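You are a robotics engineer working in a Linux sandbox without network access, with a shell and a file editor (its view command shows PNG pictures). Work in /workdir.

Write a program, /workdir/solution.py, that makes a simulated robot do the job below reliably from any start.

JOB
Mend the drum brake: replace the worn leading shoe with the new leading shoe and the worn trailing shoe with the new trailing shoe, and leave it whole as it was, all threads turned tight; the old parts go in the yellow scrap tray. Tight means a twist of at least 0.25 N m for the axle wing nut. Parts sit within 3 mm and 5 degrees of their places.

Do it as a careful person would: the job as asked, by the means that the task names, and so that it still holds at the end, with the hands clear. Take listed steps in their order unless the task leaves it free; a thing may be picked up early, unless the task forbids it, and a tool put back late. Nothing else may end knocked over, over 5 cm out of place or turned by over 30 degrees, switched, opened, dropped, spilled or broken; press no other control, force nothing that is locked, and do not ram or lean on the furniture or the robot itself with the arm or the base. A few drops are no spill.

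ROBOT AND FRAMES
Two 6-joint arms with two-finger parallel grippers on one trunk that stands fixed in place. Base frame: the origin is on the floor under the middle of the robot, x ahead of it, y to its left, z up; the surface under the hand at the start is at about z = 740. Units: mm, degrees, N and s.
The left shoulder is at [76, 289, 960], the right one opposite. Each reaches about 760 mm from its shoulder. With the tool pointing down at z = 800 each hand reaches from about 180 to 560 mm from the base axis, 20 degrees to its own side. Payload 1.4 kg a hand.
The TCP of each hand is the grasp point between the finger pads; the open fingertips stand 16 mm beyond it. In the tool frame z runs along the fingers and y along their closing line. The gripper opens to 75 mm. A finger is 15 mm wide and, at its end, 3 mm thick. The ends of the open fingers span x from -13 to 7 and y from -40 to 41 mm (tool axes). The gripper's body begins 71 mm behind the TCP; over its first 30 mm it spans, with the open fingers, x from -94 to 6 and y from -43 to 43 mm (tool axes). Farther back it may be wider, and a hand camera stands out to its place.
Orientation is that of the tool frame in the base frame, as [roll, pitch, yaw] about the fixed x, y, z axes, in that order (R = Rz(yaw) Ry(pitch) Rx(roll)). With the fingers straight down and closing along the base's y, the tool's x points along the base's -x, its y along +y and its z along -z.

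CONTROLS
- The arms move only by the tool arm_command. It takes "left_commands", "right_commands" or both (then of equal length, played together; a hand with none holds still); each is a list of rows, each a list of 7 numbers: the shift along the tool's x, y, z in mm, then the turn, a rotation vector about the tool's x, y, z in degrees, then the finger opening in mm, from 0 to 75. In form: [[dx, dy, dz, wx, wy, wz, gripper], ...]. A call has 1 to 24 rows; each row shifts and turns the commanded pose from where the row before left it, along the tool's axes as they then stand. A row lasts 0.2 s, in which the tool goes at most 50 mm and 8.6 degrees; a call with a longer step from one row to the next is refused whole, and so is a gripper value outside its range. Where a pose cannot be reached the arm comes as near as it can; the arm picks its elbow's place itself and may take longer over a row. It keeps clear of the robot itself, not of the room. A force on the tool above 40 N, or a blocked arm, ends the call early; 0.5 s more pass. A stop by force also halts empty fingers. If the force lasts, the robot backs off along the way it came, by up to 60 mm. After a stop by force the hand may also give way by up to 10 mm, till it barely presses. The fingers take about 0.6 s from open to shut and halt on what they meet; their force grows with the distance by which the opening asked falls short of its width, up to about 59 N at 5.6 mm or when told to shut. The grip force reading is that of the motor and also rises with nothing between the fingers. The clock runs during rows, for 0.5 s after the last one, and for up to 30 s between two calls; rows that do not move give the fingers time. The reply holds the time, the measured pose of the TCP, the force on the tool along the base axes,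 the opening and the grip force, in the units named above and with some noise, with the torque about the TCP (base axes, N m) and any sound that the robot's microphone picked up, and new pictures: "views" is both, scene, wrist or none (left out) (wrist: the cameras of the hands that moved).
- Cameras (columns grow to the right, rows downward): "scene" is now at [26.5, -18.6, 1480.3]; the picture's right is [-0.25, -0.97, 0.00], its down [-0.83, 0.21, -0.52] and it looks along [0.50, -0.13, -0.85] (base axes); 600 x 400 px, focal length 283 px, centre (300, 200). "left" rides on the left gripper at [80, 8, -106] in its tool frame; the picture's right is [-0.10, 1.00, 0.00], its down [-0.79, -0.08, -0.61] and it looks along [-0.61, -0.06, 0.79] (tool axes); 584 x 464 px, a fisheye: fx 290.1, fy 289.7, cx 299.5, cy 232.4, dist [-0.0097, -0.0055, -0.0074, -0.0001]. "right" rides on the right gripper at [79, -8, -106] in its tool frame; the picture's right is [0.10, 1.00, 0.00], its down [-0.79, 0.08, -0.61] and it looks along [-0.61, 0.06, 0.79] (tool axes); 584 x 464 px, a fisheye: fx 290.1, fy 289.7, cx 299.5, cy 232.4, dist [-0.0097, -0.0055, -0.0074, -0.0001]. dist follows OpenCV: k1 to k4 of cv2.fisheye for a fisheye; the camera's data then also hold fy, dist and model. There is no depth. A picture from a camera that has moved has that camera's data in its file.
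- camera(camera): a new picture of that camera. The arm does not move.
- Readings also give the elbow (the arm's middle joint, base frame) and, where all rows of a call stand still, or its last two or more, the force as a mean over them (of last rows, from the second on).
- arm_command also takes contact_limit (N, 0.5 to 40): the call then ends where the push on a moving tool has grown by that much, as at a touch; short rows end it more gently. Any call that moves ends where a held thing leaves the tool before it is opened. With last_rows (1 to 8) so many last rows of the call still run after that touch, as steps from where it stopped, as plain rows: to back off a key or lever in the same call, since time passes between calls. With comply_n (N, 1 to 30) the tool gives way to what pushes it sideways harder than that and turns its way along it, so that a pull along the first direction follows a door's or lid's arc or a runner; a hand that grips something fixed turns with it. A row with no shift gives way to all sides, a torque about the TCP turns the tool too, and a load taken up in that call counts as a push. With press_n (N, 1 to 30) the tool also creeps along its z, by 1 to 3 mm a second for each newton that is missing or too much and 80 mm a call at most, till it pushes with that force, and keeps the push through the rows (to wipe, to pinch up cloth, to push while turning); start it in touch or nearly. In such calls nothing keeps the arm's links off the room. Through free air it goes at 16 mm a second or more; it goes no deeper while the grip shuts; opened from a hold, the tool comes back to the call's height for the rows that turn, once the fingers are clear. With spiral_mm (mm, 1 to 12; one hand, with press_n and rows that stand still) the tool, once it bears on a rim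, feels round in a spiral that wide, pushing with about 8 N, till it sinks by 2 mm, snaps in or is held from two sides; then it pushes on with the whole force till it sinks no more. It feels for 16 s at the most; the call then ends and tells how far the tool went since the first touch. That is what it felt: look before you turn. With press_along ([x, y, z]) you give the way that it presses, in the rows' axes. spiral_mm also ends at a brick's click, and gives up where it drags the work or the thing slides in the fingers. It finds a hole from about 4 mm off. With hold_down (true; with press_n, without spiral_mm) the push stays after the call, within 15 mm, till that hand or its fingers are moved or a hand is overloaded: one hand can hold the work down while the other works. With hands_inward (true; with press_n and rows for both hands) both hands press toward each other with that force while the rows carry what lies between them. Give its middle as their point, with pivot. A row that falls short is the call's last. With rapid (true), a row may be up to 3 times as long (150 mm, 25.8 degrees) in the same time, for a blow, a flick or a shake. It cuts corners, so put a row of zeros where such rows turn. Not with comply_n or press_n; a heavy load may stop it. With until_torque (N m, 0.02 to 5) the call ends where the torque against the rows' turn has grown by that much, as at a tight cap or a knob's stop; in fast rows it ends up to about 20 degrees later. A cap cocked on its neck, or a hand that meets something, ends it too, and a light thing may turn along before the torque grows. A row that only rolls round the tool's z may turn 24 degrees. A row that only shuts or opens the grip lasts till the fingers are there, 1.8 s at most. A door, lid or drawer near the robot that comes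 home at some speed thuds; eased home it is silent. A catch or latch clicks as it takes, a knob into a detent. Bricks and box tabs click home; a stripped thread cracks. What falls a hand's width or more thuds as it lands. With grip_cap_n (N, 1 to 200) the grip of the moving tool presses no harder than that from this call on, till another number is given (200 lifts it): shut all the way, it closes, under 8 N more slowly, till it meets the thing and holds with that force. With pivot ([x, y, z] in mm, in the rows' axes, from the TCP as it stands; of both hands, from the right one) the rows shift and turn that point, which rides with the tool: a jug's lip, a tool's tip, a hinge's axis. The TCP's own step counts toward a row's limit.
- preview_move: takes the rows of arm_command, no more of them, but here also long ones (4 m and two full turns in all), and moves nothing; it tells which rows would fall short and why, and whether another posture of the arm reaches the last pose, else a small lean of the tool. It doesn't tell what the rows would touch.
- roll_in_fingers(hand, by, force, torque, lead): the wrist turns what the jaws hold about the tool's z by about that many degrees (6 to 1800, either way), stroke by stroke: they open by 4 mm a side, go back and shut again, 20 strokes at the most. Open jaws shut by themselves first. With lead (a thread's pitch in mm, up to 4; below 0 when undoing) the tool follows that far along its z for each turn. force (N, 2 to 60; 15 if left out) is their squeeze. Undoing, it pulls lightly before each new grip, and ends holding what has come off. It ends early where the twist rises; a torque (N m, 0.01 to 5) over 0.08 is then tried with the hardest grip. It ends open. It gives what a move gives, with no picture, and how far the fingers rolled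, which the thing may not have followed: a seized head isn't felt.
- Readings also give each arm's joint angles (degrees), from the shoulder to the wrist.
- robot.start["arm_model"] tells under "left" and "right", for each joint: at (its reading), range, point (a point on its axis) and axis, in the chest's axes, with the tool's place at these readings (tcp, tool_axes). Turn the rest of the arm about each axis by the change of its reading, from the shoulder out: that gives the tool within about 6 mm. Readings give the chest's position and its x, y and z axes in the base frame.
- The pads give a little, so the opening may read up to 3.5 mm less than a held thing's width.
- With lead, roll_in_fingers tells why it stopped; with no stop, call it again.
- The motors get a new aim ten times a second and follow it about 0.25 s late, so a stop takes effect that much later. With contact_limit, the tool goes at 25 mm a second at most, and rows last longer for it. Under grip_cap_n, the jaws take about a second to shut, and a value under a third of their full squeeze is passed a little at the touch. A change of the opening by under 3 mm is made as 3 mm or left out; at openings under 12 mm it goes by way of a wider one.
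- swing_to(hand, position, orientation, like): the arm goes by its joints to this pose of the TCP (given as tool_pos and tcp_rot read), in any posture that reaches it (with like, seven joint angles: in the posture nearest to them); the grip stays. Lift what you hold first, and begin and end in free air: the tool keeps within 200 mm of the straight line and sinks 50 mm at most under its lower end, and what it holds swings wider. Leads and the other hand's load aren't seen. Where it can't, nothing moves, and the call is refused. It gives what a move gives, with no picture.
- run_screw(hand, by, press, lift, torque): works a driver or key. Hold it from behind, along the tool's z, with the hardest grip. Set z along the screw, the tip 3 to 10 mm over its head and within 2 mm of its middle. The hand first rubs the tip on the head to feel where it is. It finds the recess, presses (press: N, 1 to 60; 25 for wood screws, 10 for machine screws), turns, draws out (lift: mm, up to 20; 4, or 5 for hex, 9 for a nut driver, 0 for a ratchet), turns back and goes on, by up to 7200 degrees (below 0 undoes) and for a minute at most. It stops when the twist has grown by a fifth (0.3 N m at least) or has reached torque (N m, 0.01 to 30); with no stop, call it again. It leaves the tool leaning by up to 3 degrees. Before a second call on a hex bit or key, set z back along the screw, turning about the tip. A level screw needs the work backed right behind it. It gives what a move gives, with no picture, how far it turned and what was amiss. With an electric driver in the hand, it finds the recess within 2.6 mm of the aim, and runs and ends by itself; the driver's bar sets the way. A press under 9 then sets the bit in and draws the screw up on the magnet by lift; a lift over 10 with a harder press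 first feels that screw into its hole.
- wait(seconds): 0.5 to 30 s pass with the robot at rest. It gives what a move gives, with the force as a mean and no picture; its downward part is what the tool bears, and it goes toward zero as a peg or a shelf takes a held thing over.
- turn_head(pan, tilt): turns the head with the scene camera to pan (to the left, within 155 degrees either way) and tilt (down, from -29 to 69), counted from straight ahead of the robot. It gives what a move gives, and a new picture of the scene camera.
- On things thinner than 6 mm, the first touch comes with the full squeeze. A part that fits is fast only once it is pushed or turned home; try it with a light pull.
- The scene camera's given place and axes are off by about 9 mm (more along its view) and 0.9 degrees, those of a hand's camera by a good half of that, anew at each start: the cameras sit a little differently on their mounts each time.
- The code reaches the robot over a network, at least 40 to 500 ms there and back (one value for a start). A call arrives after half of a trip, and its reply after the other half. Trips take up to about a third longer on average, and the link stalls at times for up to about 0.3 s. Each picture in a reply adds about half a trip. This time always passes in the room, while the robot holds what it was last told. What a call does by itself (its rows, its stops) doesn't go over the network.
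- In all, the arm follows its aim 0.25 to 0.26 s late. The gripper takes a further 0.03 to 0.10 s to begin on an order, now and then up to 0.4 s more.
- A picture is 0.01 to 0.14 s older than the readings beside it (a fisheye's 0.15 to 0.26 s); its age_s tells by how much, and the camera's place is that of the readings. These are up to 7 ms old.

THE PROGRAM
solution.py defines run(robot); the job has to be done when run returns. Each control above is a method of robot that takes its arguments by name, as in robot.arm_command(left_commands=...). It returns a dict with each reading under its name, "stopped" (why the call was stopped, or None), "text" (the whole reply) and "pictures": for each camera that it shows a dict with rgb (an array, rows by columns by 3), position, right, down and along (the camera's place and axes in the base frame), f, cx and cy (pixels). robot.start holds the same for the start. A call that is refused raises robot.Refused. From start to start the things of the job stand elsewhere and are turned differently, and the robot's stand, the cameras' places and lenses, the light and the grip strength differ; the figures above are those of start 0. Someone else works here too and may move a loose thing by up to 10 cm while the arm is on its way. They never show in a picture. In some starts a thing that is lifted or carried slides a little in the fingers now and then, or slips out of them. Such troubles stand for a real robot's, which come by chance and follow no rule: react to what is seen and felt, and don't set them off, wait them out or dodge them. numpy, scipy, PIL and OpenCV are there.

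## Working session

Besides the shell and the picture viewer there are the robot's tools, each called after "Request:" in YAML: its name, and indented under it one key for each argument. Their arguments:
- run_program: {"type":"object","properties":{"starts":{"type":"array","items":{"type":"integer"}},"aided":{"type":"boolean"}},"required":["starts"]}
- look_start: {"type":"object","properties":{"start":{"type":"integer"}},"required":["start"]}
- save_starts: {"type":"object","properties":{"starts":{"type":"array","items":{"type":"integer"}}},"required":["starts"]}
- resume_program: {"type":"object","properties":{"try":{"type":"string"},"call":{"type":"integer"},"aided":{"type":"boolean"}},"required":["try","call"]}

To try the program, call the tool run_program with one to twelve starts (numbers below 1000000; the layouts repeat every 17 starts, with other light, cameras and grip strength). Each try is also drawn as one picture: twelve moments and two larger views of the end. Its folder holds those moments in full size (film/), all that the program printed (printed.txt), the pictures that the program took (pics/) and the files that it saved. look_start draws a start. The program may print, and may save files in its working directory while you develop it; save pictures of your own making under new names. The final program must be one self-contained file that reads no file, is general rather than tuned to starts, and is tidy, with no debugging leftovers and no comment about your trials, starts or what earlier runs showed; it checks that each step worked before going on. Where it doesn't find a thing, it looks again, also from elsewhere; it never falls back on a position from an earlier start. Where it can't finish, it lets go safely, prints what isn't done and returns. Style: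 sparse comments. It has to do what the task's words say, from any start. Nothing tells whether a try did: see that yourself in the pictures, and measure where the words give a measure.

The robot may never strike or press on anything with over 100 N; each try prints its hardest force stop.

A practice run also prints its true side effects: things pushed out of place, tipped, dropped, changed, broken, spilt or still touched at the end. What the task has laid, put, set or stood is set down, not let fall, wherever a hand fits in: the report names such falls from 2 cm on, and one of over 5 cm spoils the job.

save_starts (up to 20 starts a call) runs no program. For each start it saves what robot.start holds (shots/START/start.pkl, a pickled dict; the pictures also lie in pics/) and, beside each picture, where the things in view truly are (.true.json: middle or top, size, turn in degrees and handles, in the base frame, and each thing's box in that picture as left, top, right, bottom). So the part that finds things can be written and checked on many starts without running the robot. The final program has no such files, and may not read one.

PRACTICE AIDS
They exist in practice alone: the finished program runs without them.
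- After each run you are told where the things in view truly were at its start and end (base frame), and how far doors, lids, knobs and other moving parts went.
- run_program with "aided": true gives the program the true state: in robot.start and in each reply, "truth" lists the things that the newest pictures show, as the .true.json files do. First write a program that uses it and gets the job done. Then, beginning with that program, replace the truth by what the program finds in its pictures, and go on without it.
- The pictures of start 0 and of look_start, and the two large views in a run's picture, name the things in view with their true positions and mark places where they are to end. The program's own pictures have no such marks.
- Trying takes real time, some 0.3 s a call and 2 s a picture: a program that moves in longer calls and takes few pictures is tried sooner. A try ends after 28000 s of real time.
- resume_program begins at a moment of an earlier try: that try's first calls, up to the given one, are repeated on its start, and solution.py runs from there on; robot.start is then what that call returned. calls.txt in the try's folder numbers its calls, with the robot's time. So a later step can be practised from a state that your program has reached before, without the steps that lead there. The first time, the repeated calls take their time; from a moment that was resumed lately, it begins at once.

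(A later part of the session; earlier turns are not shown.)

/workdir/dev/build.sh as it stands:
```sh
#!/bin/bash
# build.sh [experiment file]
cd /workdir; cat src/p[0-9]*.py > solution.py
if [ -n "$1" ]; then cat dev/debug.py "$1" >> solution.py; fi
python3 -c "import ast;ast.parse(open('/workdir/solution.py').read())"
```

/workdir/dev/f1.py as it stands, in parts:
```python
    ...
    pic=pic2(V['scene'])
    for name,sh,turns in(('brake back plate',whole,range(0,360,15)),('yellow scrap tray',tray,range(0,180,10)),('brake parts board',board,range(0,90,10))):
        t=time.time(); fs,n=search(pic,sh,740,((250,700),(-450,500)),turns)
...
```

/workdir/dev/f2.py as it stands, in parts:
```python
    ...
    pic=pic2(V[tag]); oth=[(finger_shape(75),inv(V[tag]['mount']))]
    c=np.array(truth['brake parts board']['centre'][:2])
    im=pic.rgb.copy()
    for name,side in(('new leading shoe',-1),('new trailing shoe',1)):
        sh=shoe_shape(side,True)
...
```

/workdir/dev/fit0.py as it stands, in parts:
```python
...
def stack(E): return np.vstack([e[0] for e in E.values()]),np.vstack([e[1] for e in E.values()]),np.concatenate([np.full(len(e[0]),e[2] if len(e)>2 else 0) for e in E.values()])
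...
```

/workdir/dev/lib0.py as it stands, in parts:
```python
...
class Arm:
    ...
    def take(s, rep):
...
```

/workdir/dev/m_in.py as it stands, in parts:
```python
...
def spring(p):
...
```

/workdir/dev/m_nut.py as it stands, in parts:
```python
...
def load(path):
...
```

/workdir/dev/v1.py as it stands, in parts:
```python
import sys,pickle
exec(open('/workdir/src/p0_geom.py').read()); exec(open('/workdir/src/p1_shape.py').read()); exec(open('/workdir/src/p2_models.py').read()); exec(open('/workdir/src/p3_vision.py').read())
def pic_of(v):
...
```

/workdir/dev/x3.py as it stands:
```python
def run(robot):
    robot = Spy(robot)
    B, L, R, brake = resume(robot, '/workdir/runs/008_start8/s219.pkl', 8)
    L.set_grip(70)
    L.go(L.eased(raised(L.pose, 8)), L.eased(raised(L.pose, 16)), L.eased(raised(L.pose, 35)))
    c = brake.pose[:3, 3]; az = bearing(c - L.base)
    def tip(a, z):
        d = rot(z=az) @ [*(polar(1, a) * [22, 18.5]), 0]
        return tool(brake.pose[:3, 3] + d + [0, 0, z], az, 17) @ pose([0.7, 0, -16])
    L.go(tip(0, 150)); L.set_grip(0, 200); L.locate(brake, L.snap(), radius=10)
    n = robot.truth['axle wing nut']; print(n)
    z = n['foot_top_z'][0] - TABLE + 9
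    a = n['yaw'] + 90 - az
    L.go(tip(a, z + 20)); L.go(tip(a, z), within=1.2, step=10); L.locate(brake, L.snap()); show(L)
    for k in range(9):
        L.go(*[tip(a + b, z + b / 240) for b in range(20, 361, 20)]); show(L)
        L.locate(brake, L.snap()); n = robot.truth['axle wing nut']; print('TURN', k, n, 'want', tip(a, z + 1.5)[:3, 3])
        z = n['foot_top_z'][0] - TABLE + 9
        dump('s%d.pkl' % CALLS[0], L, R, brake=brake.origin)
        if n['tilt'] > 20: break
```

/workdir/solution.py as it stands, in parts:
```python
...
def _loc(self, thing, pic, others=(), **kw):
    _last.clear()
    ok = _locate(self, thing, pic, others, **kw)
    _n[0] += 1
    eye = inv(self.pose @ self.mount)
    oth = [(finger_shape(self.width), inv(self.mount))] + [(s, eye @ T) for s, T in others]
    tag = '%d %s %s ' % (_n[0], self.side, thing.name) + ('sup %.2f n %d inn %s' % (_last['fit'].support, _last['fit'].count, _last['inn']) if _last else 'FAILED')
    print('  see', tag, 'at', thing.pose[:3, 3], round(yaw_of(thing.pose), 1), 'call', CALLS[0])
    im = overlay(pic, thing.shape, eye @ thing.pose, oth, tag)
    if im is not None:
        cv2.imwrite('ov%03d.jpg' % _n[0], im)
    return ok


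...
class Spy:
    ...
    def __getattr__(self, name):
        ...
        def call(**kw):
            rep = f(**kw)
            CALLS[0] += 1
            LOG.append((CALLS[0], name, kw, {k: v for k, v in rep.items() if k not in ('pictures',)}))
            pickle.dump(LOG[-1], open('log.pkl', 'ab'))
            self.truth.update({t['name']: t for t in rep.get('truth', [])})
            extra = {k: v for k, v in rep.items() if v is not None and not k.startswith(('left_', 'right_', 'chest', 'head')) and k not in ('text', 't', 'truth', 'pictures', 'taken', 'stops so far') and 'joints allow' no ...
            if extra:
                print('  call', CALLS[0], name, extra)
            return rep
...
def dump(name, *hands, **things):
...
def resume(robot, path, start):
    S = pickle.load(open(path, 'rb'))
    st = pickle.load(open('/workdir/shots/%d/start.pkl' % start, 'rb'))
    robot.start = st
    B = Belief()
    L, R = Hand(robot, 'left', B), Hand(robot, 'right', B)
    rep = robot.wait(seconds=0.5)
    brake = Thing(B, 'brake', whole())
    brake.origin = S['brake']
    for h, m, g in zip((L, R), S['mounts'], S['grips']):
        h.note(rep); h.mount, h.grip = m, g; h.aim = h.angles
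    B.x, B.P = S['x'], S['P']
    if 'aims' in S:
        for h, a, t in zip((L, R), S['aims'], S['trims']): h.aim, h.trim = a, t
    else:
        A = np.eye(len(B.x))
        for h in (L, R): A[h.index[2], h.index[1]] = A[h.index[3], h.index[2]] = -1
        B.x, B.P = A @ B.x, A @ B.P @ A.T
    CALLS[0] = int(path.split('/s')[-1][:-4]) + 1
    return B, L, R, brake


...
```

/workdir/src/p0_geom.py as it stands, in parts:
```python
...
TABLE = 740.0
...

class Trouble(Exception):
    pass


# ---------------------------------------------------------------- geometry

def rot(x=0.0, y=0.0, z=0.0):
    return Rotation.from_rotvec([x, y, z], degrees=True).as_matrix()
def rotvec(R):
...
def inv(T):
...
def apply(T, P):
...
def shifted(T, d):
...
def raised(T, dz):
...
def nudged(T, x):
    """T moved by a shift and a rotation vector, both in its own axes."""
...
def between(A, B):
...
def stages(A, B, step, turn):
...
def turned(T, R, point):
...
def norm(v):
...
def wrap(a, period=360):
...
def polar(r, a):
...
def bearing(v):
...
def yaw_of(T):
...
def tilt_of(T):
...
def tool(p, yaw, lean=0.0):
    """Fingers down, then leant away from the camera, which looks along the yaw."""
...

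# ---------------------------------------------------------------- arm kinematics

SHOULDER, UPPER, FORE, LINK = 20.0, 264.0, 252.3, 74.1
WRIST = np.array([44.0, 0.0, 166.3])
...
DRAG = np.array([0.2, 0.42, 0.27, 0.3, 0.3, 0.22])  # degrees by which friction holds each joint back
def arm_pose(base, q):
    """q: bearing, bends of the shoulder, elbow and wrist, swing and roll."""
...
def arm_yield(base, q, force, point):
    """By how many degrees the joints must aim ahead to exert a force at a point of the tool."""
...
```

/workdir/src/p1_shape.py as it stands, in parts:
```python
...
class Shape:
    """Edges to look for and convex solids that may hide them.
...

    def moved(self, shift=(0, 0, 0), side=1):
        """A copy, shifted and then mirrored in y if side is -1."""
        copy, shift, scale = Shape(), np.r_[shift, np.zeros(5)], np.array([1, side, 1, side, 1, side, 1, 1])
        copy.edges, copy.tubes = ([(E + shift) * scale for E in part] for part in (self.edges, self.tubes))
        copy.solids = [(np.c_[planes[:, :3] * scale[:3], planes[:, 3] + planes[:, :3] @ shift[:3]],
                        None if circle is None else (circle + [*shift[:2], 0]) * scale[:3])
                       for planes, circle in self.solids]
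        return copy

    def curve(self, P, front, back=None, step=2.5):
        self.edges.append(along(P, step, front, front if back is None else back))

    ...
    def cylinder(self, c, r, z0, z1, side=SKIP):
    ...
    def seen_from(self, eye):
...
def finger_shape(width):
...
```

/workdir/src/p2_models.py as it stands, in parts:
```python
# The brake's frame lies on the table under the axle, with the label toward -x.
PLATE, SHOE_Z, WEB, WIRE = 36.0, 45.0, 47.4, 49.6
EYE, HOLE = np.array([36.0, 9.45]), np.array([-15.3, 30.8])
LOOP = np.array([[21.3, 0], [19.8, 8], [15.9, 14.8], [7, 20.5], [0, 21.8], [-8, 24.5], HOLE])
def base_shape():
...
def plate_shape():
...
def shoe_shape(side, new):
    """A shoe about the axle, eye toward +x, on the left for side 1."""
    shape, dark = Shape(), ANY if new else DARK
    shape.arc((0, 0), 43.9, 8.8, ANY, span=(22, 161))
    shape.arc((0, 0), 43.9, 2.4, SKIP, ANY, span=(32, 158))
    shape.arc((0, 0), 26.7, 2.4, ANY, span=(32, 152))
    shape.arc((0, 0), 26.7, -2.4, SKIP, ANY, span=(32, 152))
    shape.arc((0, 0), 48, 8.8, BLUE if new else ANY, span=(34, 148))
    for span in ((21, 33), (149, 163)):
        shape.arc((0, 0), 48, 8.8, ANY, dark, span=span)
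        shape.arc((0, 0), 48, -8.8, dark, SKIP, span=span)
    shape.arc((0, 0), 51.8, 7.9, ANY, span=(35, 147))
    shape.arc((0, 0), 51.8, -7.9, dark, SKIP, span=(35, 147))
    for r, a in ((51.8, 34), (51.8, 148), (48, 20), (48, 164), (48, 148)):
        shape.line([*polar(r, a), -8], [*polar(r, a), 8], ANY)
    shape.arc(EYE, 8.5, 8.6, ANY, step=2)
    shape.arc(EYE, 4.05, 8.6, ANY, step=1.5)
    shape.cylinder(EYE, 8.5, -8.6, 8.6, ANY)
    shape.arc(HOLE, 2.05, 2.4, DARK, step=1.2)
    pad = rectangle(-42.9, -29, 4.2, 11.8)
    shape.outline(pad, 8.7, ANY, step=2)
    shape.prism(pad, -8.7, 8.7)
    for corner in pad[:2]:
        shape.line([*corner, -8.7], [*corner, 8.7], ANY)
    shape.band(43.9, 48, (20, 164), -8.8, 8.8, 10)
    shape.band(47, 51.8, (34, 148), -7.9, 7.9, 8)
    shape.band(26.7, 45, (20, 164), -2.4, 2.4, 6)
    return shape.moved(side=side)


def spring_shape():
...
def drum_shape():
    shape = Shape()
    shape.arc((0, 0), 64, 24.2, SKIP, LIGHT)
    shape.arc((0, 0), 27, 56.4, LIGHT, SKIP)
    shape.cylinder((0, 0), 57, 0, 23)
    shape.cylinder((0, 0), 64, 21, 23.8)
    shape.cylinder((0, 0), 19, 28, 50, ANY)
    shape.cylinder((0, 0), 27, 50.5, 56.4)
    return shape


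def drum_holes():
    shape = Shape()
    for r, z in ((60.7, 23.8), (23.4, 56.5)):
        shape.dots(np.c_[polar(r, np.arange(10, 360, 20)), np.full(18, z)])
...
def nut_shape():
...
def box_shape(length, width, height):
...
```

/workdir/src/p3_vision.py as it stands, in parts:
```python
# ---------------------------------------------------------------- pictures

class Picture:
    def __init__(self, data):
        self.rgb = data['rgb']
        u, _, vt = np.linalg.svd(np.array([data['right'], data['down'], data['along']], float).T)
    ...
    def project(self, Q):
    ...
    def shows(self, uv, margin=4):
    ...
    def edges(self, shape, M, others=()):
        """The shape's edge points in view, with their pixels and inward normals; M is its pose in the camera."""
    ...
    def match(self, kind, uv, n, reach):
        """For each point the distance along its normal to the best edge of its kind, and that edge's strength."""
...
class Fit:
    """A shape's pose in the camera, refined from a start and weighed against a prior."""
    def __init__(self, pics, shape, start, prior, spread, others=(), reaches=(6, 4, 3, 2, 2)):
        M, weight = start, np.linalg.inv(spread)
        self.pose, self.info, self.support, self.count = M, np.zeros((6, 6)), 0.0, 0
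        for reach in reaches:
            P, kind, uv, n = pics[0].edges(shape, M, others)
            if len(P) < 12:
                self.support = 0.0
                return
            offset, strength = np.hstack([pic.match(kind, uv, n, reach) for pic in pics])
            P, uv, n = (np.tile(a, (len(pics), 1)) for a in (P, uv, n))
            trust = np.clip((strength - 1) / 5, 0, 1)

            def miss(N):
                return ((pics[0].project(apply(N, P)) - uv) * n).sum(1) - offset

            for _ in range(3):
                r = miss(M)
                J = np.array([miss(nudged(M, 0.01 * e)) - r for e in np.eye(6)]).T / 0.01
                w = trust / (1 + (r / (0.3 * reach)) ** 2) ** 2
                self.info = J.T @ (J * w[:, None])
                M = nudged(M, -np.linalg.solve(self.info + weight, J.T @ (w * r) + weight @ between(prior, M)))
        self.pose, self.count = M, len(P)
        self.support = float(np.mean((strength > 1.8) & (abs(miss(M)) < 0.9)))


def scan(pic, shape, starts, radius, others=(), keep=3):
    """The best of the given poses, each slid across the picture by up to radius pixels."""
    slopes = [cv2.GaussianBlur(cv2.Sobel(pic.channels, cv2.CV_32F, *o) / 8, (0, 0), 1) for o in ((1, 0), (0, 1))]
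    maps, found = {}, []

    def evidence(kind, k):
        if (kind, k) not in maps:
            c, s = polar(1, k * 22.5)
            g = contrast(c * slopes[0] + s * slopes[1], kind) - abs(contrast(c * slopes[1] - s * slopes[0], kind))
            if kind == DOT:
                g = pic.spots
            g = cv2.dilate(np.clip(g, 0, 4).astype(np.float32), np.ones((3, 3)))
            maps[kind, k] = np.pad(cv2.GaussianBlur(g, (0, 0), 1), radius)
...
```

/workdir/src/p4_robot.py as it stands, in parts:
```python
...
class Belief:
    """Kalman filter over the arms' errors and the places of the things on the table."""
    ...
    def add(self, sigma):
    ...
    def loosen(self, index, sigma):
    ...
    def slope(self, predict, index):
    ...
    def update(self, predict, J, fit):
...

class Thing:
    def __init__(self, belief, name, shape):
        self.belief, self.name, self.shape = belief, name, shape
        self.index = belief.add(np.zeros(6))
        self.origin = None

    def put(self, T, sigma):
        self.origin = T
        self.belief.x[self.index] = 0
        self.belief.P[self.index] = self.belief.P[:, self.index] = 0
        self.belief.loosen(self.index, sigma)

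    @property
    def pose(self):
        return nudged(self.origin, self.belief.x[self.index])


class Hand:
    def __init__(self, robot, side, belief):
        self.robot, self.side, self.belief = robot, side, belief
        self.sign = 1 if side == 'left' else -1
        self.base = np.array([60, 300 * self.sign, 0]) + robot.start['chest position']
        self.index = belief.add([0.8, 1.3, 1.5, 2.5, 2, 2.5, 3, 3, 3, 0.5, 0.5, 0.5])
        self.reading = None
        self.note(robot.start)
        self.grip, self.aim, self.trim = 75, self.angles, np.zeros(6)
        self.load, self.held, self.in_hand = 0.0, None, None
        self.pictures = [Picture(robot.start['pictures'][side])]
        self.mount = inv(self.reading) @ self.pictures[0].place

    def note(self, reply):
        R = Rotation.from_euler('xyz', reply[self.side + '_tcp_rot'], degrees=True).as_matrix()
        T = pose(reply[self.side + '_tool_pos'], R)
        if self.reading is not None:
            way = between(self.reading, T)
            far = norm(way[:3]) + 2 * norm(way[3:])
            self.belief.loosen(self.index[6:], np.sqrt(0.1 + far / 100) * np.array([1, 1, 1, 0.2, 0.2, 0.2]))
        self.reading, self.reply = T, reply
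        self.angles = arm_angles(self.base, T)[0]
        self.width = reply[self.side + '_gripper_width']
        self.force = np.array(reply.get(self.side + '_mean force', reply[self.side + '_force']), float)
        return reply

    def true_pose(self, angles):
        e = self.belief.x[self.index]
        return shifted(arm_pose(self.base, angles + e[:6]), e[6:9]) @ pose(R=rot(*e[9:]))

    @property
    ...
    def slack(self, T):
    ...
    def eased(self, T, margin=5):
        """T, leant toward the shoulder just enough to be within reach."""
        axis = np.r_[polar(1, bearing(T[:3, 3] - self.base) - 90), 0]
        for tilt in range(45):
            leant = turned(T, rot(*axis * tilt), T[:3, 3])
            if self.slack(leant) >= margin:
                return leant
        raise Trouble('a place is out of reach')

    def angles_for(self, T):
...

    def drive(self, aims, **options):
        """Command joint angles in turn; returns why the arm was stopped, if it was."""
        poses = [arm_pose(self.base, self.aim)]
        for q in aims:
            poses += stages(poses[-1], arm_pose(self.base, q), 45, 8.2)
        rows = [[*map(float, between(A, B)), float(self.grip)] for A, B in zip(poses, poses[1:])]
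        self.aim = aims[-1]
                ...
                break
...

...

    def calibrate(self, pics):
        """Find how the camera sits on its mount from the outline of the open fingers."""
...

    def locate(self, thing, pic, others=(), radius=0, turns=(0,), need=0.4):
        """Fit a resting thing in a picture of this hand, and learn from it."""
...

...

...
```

View /tmp/a.png

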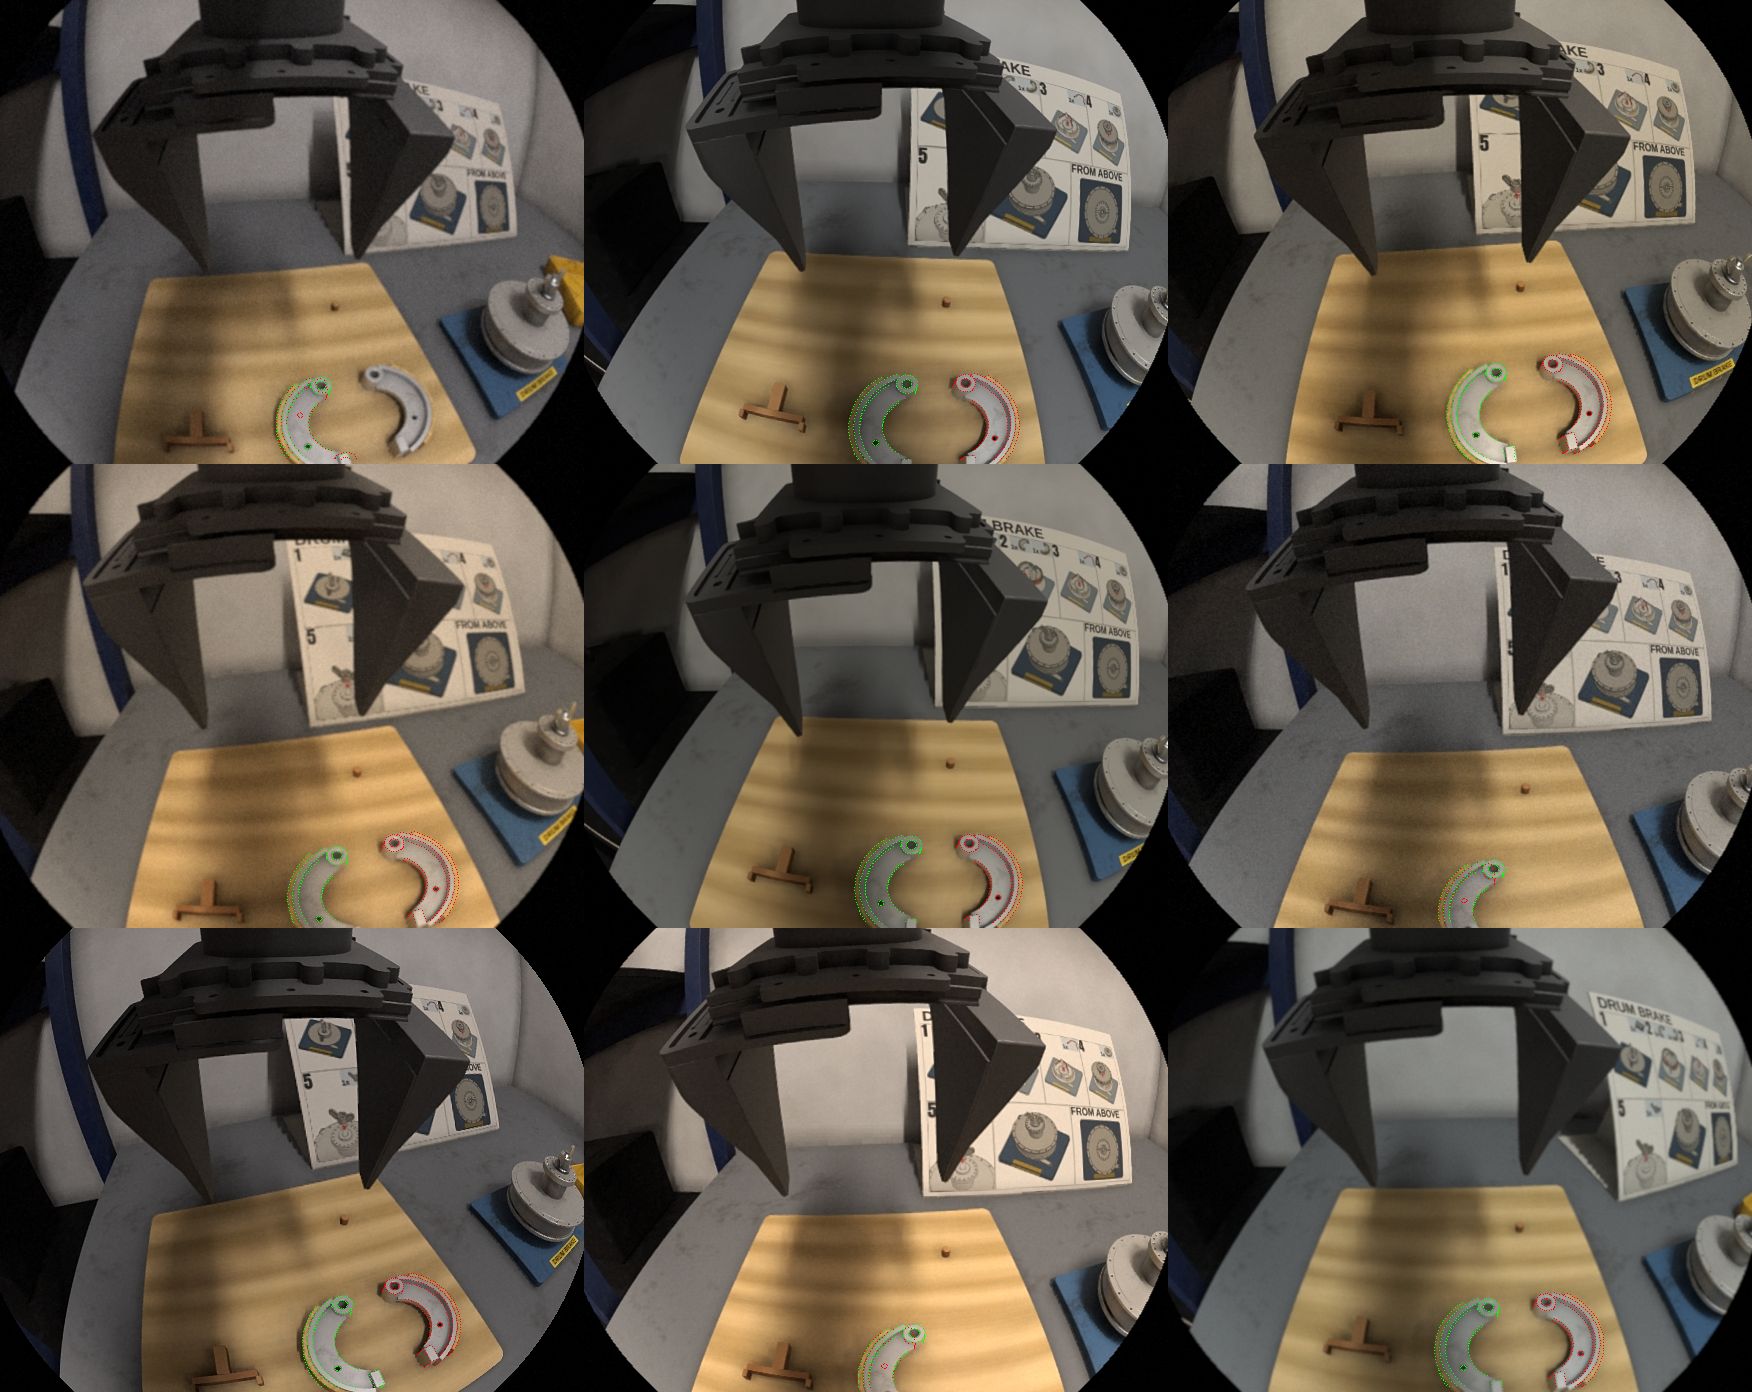

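```bash
cd /workdir; cp -r src dev/src_old; python3 - <<'E'
import re
def sub(path,a,b):
    s=open(path).read(); assert a in s,(path,a); open(path,'w').write(s.replace(a,b))
sub('src/p0_geom.py','''class Trouble(Exception):
    pass
''','''class Trouble(Exception):
    """The job cannot go on."""


class Mishap(Exception):
    """A step went wrong and may be tried again."""
''')
sub('src/p0_geom.py','''

# ---------------------------------------------------------------- arm kin''','''

def pinch(point, yaw, lean, back):
    """The tool with the low corner of its fingertips level with a point, and some way behind it."""
    return tool(np.subtract(point, [*polar(back, yaw), 0]), yaw, lean) @ pose([-6.1, 0, -16])


def heading(T):
    return wrap(bearing(T[:3, 1]) - 90)


# ---------------------------------------------------------------- arm kin''')
s=open('src/p1_shape.py').read()
i,j=s.index('    def moved('),s.index('    def curve(')
s=s[:i]+'''    def moved(self, T):
        """A copy that is shifted, and turned about z or mirrored."""
        copy, R = Shape(), T[:3, :3]
        copy.edges, copy.tubes = ([np.c_[apply(T, E[:, :3]), E[:, 3:6] @ R.T * np.linalg.det(R), E[:, 6:]] for E in part]
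                                  for part in (self.edges, self.tubes))
        for planes, circle in self.solids:
            normals = planes[:, :3] @ R.T
            copy.solids.append((np.c_[normals, planes[:, 3] + normals @ T[:3, 3]],
                                None if circle is None else np.r_[apply(T, [*circle[:2], 0])[:2], circle[2]]))
        return copy

'''+s[j:]
open('src/p1_shape.py','w').write(s)
sub('src/p2_models.py','shape.moved(side=side)','shape.moved(np.diag([1, side, 1, 1]))')
sub('src/p2_models.py','''    shape.cylinder((0, 0), 27, 50.5, 56.4)
    return shape


def drum_holes():
    shape = Shape()
''','''    shape.cylinder((0, 0), 27, 50.5, 56.4)
''')
sub('src/p2_models.py','''PLATE, SHOE_Z, WEB, WIRE = 36.0, 45.0, 47.4, 49.6
''','''DRUM_Z, SHOE_Z, SPRING_Z, NUT_Z, AXLE_TOP = 37.0, 45.0, 49.6, 97.0, 116.0
PITCH, THREAD = 1.5, 9.0
''')
sub('src/p3_vision.py','''        self.pose, self.info, self.support, self.count = M, np.zeros((6, 6)), 0.0, 0
''','''        self.pose, self.info, self.support, self.share = M, np.zeros((6, 6)), 0.0, 0.0
''')
sub('src/p3_vision.py','''            if len(P) < 12:
                self.support = 0.0
                return
''','''            if len(P) < 20:
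                return
''')
sub('src/p3_vision.py','''        self.pose, self.count = M, len(P)
''','''        self.pose, self.share = M, len(P) / len(shape.seen_from(inv(M)[:3, 3])[0])
''')
sub('src/p3_vision.py','''others=(), keep=3):''','''others=(), keep=3, least=20):''')
sub('src/p3_vision.py','''        if len(P) < 12:
            continue''','''        if len(P) < least:
            continue''')
sub('src/p3_vision.py','''    maps, found = {}, []
''','''    maps, found, radius = {}, [], int(radius)
''')
s=open('src/p3_vision.py').read().rstrip()+'''


def best_fit(pic, shape, prior, spread, others=(), radius=4, turns=(0,), depths=(1,)):
    tries = [pose(prior[:3, 3] * d, prior[:3, :3] @ rot(z=a)) for a in turns for d in depths]
    starts = [prior] + scan(pic, shape, tries, radius, others)
    return max((Fit([pic], shape, M, prior, spread, others) for M in starts), key=lambda f: f.support)


def search(pic, camera, thing, centre, reach, turns, others=(), share=0.8):
    """Where a thing lies on the table within reach of a point, or None."""
    eye, origin, spread = inv(camera), camera[:3, 3], np.diag([100, 100, 100, 25, 25, 64])

    def lying(p, yaw):
        return eye @ pose([*p[:2], TABLE], rot(z=yaw)) @ thing.rest

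    def polish(shape, M):
        return best_fit(pic, shape, M, spread, others, 8, range(-15, 16, 3), (0.97, 1, 1.03))

    step = 55 * norm(origin - [*centre[:2], TABLE]) / pic.f[0]
    axis = np.linspace(-reach, reach, 2 * int(np.ceil(2 * reach / step)) + 1)[1::2]
    places = [p for p in (centre[:2] + [x, y] for x in axis for y in axis) if pic.shows(pic.project(lying(p, 0)[:3, 3]))]
    full = len(thing.shape.seen_from(inv(lying(centre, 0))[:3, 3])[0])
    hints, fits = [], []
    for M in scan(pic, thing.shape, [lying(p, a) for p in places for a in turns], 40, others, 40, 0.4 * full):
        T = camera @ M
        p = origin + (T[:3, 3] - origin) * (TABLE + thing.rest[2, 3] - origin[2]) / (T[2, 3] - origin[2])
        if len(hints) < 8 and all(norm(p - q) > 15 or abs(wrap(yaw_of(T) - a)) > 25 for q, a in hints):
            hints.append((p, yaw_of(T)))
            fits.append(polish(thing.shape, lying(*hints[-1])))
    for fit in sorted(fits, key=lambda f: -f.support):
        if fit.support > SURE and fit.share > share and not (thing.twin and polish(thing.twin, fit.pose).support > fit.support):
            return camera @ fit.pose
    return None


'''
s=s.replace('''# ---------------------------------------------------------------- pictures
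''','''# ---------------------------------------------------------------- pictures

SURE = 0.6  # the part of its edges that must be found before a thing counts as seen

''')
open('src/p3_vision.py','w').write(s)

s=open('src/p4_robot.py').read()
i,j=s.index('class Thing'),s.index('class Hand')
s=s[:i]+'''class Thing:
    """Lies on the table, or sits at its seat in a host. A twin is a shape that it may be mistaken for."""

    def __init__(self, belief, name, shape, radius, seat=None, rest=np.eye(4), weight=0.0, twin=None):
        self.belief, self.name, self.shape, self.twin = belief, name, shape, twin
        self.radius, self.seat, self.rest, self.weight = radius, seat, rest, weight
        self.index = belief.add(np.zeros(6))
        self.origin = self.host = None

    def put(self, T, across, height=0.5, tilt=0.2, turn=3.0):
        self.origin, self.host = T, None
        self.belief.x[self.index] = 0
        self.belief.P[self.index] = self.belief.P[:, self.index] = 0
        self.belief.loosen(self.index, [across, across, height, tilt, tilt, turn])

    @property
    def pose(self):
        return self.host.pose @ self.seat if self.host else nudged(self.origin, self.belief.x[self.index])


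'''+s[j:]
s=s[:s.index('    def drive(')]+'''    def viewpoint(self, point, distance):
        """A pose from which the camera sees a point clear of the fingers."""
        ray = apply(self.mount, [0, *polar(distance, 110)])
        for lean in range(6, 40, 2):
            T = tool(point, bearing(point - self.base), lean) @ pose(-ray)
            if self.slack(T) > 5:
                return T
        raise Trouble('a place is out of sight')

    def drive(self, aims, **options):
        """Command joint angles in turn; tells whether a stop on torque came first."""
        poses = [arm_pose(self.base, self.aim)]
        for q in aims:
            poses += stages(poses[-1], arm_pose(self.base, q), *((140, 25) if options.get('rapid') else (45, 8.2)))
        rows = [[*map(float, between(A, B)), float(self.grip)] for A, B in zip(poses, poses[1:])]
        self.aim = aims[-1]
        for i in range(0, len(rows), 24):
            why = self.note(self.robot.arm_command(**{self.side + '_commands': rows[i:i + 24]}, **options))['stopped']
            if why:
                self.aim, self.trim = self.angles, np.zeros(6)
                if 'until_torque' in options and 'torque' in why:
                    return True
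                raise Mishap(why)
        return False

    def follow(self, path, step=30.0, turn=7.5, push=(0, 0, 0), **options):
        """Go through true poses in straight legs, aiming ahead by what friction, load and push take."""
        poses = [self.pose]
        for goal in path:
            poses += stages(poses[-1], goal, step, turn)
        qs = np.array([self.angles] + [self.angles_for(T) for T in poses[1:]])
        force = np.add(push, [0, 0, self.load])
        aims = [q + self.trim + arm_yield(self.base, q, force, np.zeros(3)) for q in qs[1:]]
        lead = np.clip(25 * np.diff(qs, axis=0), -0.7 * DRAG, 0.7 * DRAG)
        quiver = aims[-1] + np.outer([1, -1, 0], [0.02, 0, 0, 0, 0, 0])
        return self.drive([*(aims + lead), *quiver], **options)

    def go(self, *path, within=None, **options):
        self.follow(path, **options)
        for _ in range(6 if within else 0):
            if norm(between(self.pose, path[-1]) * [1, 1, 0.5, 0.5, 0.5, 0.5]) < within:
                break
            self.trim = np.clip(self.trim + 0.35 * (self.angles_for(path[-1]) - self.angles), -2, 2)
            self.follow(path[-1:], **options)

    def travel(self, goal):
        """Rise above everything on the table, and cross to a goal or to the place over it."""
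        level = TABLE + 155 + (0.55 * self.held.radius if self.held else 0)
        here = self.pose
        top, over = (raised(T, max(0, level - T[2, 3])) for T in (here, goal))
        self.trim = np.zeros(6)
        self.go(*[self.eased(T) for T in stages(here, top, 30, 7.5) + stages(self.eased(top), self.eased(over), 40, 7.5)], step=45)

    def withdraw(self):
        self.travel(tool([335, 290 * self.sign, 1000], 0))

    def set_grip(self, opening, force=None):
        self.grip = opening
        self.drive([self.aim], **({} if force is None else {'grip_cap_n': force}))
        return self.width

    def snap(self):
        self.note(self.robot.wait(seconds=0.5))
        return Picture(self.robot.camera(camera=self.side)['pictures'][self.side])

'''+s[s.index('    def calibrate('):s.index('    def locate(')]+'''    @property
    def camera(self):
        return self.pose @ self.mount

    def blockers(self, *things):
        """What may hide things from the camera: the fingers, what they hold, and the things given."""
        others = [(finger_shape(self.width), inv(self.mount))]
        others += [(self.held.shape, inv(self.mount) @ self.in_hand)] if self.held else []
        return others + [(thing.shape, inv(self.camera) @ thing.pose) for thing in things]

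    def locate(self, thing, pic, hiding=()):
        """Fit a resting thing near its expected place, and learn from it."""
        def predict():
            return inv(self.camera) @ thing.pose

        prior, J = predict(), self.belief.slope(predict, np.r_[self.index, thing.index])
        spread = J @ self.belief.P @ J.T
        radius = np.clip(2 * np.sqrt(np.trace(spread[:3, :3])) * pic.f[0] / norm(prior[:3, 3]), 8, 60)
        count = min(int(np.sqrt(spread[5, 5]) / 2), 4)
        fit = best_fit(pic, thing.shape, prior, spread, self.blockers(*hiding), radius,
                       range(-4 * count, 4 * count + 1, 4), (0.94, 0.97, 1, 1.03, 1.06) if radius > 20 else (1,))
        if fit.support > SURE:
            self.belief.update(predict, J, fit)
        return fit.support > SURE

    def inspect(self, pic):
        """Fit the held thing; tells whether it is still there."""
        prior, fingers = inv(self.mount) @ self.in_hand, self.blockers()[:1]
        fit = best_fit(pic, self.held.shape, prior, np.diag([4, 4, 4, 25, 25, 25]), fingers, 10)
        if fit.support > 0.45:
            self.in_hand = self.mount @ fit.pose
        return fit.support > 0.45


'''
open('src/p4_robot.py','w').write(s)
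E
cat > src/p5_task.py <<'E'
# ---------------------------------------------------------------- the job

class Job:
    def __init__(self, robot):
        self.robot, self.belief = robot, Belief()
        self.left, self.right = self.hands = [Hand(robot, side, self.belief) for side in ('left', 'right')]
        self.near = self.left

        def thing(*args, **options):
            return Thing(self.belief, *args, **options)

        def shoe(side, new):
            name = '%s %s shoe' % ('new' if new else 'worn', 'trailing' if side > 0 else 'leading')
            return thing(name, shoe_shape(side, new), 55, pose([0, 0, SHOE_Z]), pose([0, 0, 8.8]), 0.8,
                         shoe_shape(-side, new).moved(pose(R=rot(z=184 * side))))

        self.brake = thing('brake', None, 105)
        self.tray = thing('tray', box_shape(155, 195, 35), 125)
        self.board = thing('board', box_shape(300, 300, 9), 210)
        self.nut = thing('nut', nut_shape(), 28, pose([0, 0, NUT_Z]), weight=0.4)
        self.drum = thing('drum', drum_shape(), 64, pose([0, 0, DRUM_Z]), weight=4.7)
        self.spring = thing('spring', spring_shape(), 38, pose([0, 0, SPRING_Z]), pose([0, 0, 5.6], rot(y=11)))
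        self.worn, self.new = ({side: shoe(side, new) for side in (-1, 1)} for new in (False, True))
        self.shoes = [*self.worn.values(), *self.new.values()]
        self.spots = {}
        for part in (self.nut, self.drum, self.spring, *self.worn.values()):
            part.host = self.brake
        self.dress()

    def steps(self):
        steps = [('find the things', self.survey), ('unscrew the nut', self.unscrew),
                 ('lay the nut aside', self.remove_nut),
                 ('take off the drum', self.remove_drum), ('take out the spring', self.remove_spring)]
        for side in (-1, 1):
            steps += [('scrap the ' + self.worn[side].name, lambda side=side: self.scrap_shoe(side)),
                      ('fit the ' + self.new[side].name, lambda side=side: self.fit_shoe(side))]
        return steps + [('refit the spring', self.fit_spring), ('refit the drum', self.fit_drum),
                        ('put on the nut', self.fit_nut), ('tighten the nut', self.tighten)]

    # ------------------------------------------------------------ looking

    def dress(self):
        """Give the brake the looks of what is mounted on it."""
        parts = [self.drum] if self.drum.host else [part for part in (self.spring, *self.shoes) if part.host]
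        self.brake.shape = Shape(base_shape() if self.drum.host else plate_shape(),
                                 *[part.shape.moved(part.seat) for part in parts])

    def look(self, hand, thing):
        """Take a picture and learn from it; tells whether the thing is about where it was expected."""
        hand.picture = hand.snap()
        if hand.held and not hand.inspect(hand.picture):
            raise Mishap('the %s is not seen in the fingers' % hand.held.name)
        return hand.locate(thing.host or thing, hand.picture, [self.nut] if self.nut.host else [])

    def measure(self, hand, part, seat, sigma, turns=(0,)):
        """A part's pose in the brake, from the last picture, and how well it is borne out."""
        M = inv(hand.camera) @ self.brake.pose
        axle = Shape()
        axle.cylinder((0, 0), 4, 50, AXLE_TOP)
        fit = best_fit(hand.picture, part.shape, M @ seat, np.diag(np.square(sigma)), hand.blockers() + [(axle, M)], 3, turns)
        return inv(M) @ fit.pose, fit.support

    def find(self, hand, thing, around=None):
        """Search for a thing from one viewpoint after another."""
        thing = thing.host or thing
        centre = np.r_[(thing.pose[:2, 3] if around is None else around[:2]), TABLE]
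        for shift in ((0, 0), (-80, 0), (0, 100), (0, -100), (80, 0), (-80, 150), (-80, -150)):
            point = centre + [*shift, 40 if thing is self.brake else 0]
            if point[1] < min(centre[1], self.right.base[1]) or norm((point - hand.base)[:2]) < 300:
                continue
            hand.travel(hand.viewpoint(point, 290))
            pic = hand.picture = hand.snap()
            turns = range(-60, 61, 12) if thing is self.brake else range(0, 360, 20)
            T = search(pic, hand.camera, thing, point, 150, turns, hand.blockers(), 0.5 if thing.radius > 60 else 0.85)
            if T is not None:
                if thing in self.shoes:
                    thing.put(T, 10, 5, 5)
                else:
                    thing.put(pose([*T[:2, 3], TABLE], rot(z=yaw_of(T))) @ thing.rest, 10)
                if hand.locate(thing, pic):
                    return
        raise Trouble('the %s was not found' % thing.name)

    def survey(self):
        for hand in self.hands:
            hand.withdraw()
        missing = [(self.brake, range(-75, 76, 15)), (self.tray, range(-90, 90, 10)), (self.board, range(-40, 50, 10))]
        for pan, tilt in ((0, 60), (20, 55), (-20, 55)):
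            pic = Picture(self.robot.turn_head(pan=pan, tilt=tilt)['pictures']['scene'])
            for thing, turns in missing:
                T = search(pic, pic.place, thing, np.array([480, 0]), 480, turns)
                if T is not None:
                    thing.put(pose([*T[:2, 3], TABLE], rot(z=yaw_of(T))), 10, turn=2)
            missing = [(thing, turns) for thing, turns in missing if thing.origin is None]
            if not missing:
                break
        else:
            raise Trouble('the %s was not found' % missing[0][0].name)
        self.near = min(self.hands, key=lambda hand: norm(self.brake.pose[:3, 3] - hand.base))
        for hand, thing in ((self.right, self.tray), (self.left, self.board)):
            pictures = [hand.picture]
            for target in (self.brake, thing):
                hand.travel(hand.viewpoint(apply(target.pose, [0, 0, 40]) - [60 * (target is self.board), 0, 0], 300))
                pictures.append(hand.snap())
                hand.calibrate(pictures)
                if not hand.locate(target, pictures[-1]) and target is not self.board:
                    self.find(hand, target)
            if hand is self.right:
                hand.withdraw()
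        for shoe in self.new.values():
            self.find(self.left, shoe, self.board.pose[:3, 3] - [90, 30, 0])
        for part in (self.drum, self.spring, self.nut):
            self.spots[part] = self.free_spot(self.near, part)

    def free_spot(self, hand, part):
        """An empty place on the table, with room for the hand and its camera."""
        grid = np.stack(np.meshgrid(np.arange(180 + part.radius, 460, 10), np.arange(-280, 281, 10)), -1).reshape(-1, 2)
        way = grid - hand.base[:2]
        room = np.minimum(norm(way) - 275, 480 - norm(way))
        for thing, half in ((self.brake, (75, 80)), (self.tray, (80, 100)), (self.board, (150, 150))):
            local = apply(inv(thing.pose), np.c_[grid, np.full(len(grid), TABLE)])[:, :2]
            room = np.minimum(room, norm(np.maximum(abs(local) - half, 0)) - part.radius - 10)
        taken = [(shoe.pose[:2, 3], shoe.radius) for shoe in self.new.values() if not shoe.host]
        for p, radius in taken + [(T[:2, 3], other.radius) for other, T in self.spots.items() if other is not part]:
            for back in (0, 60, 120) if radius == self.drum.radius else (0,):
                room = np.minimum(room, norm(grid - way / norm(way)[:, None] * back - p) - radius - part.radius - 10)
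        best = np.argmax(np.minimum(room, 25) - norm(grid - self.brake.pose[:2, 3]) / 100)
        if room[best] < 0:
            raise Trouble('there is no room for the ' + part.name)
        return pose([*grid[best], TABLE])

    # ------------------------------------------------------------ handling

    def use(self, hand):
        for other in self.hands:
            if other is not hand and other.pose[2, 3] < 975:
                other.withdraw()
        return hand

    def azimuth(self, hand, thing):
        """The yaw, in a thing's own frame, at which the hand faces it."""
        return wrap(bearing(thing.pose[:3, 3] - hand.base) - yaw_of(thing.pose))

    def choose(self, hand, grasp, *places):
        """The least leaning form of a grasp with which the hand reaches all these poses of a part."""
        for lean in range(20, 46, 2):
            if min(hand.slack(T @ grasp(lean)) for T in places) > 7:
                return grasp(lean)
        raise Trouble('a place is out of reach')

    def approach(self, hand, thing, goal, height):
        """Come down to some height over a goal that moves with a thing, watching that thing."""
        for _ in range(4):
            hand.travel(goal())
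            if self.look(hand, thing):
                hand.go(*[hand.eased(T) for T in stages(hand.pose, raised(goal(), height), 20, 7.5)], within=2)
                if self.look(hand, thing):
                    return
            self.find(hand, thing)
        raise Trouble('the %s is lost from sight' % thing.name)

    def pick(self, hand, part, grasp, opening, force, width, lift):
        hand.grip = opening
        self.approach(hand, part, lambda: part.pose @ grasp(), 22)
        goal = part.pose @ grasp()
        hand.go(raised(goal, 9), within=1, step=4)
        hand.go(goal, step=1.5)
        if abs(hand.set_grip(0, force) - width) > 2.5:
            hand.set_grip(opening)
            raise Mishap('the grip on the %s is wrong' % part.name)
        self.lift(hand, part, lift)

    def lift(self, hand, part, height):
        hand.held, hand.in_hand, hand.load = part, inv(hand.pose) @ part.pose, part.weight
        part.put(part.pose, 10)
        self.dress()
        hand.go(raised(hand.pose, height), step=2 + height / 30)
        if not hand.inspect(hand.snap()):
            raise Mishap('the %s is not seen in the fingers' % part.name)

    def release(self, hand, opening):
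        part, T = hand.held, hand.pose @ hand.in_hand
        hand.held, hand.load = None, 0.0
        hand.go(hand.pose)
        hand.set_grip(opening)
        hand.go(hand.eased(raised(hand.pose, 25)), step=4)
        return part, T

    def lay(self, hand, place, opening):
        """Set the held part down, and see that it lies there."""
        hand.travel(place @ inv(hand.in_hand))
        hand.go(raised(place @ inv(hand.in_hand), 20), step=20)
        if not hand.inspect(hand.snap()):
            raise Mishap('the %s is not seen in the fingers' % hand.held.name)
        hand.go(raised(place @ inv(hand.in_hand), -3), step=2)
        part, _ = self.release(hand, opening)
        part.put(place, 4, 2, 2, 4)
        if not self.look(hand, part):
            self.find(hand, part)

    def park(self, hand, opening):
        spot = self.spots[hand.held]
        turn = bearing(spot[:3, 3] - hand.base) - heading(hand.in_hand if False else inv(hand.in_hand))
        self.lay(hand, spot @ pose(R=rot(z=turn)) @ hand.held.rest, opening)

    def insert(self, hand, home, point, entry, sink, push):
        """Feel the held part into its home; at a point of it, it meets its mate some way above that."""
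        def aim(height, offset=(0, 0)):
            return self.brake.pose @ shifted(home, [*offset, height]) @ inv(hand.in_hand)

        def height():
            return apply(inv(self.brake.pose @ home) @ hand.pose @ hand.in_hand, point)[2] - point[2]

        self.approach(hand, self.brake, lambda: aim(0), entry + 14)
        for _ in range(4):
            hand.go(aim(entry + 4), within=1, step=3)
            self.look(hand, self.brake)
            hand.go(aim(entry + 2.5), within=0.8, step=3)
            hand.go(aim(entry - 1), step=0.7)
            hand.go(aim(entry - 1), push=(0, 0, -push))
            note('touch', height() - entry)
            for turn in (52, -52):
                if height() > entry - sink:
                    hand.go(*[aim(entry - 1, polar(0.2 * k, turn * k)) for k in range(1, 21)], aim(entry - 1), push=(0, 0, -push))
                    note('spiral', height() - entry)
            if height() < entry - sink:
                return aim, height
        raise Mishap('the %s does not go in' % hand.held.name)

    def mount(self, part):
        part.host = self.brake
        self.dress()

    # ------------------------------------------------------------ the nut

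    def nut_grasp(self, yaw, lean):
        return pinch([0, 0, 3], yaw, lean, 4.6)

    def read_nut(self, hand):
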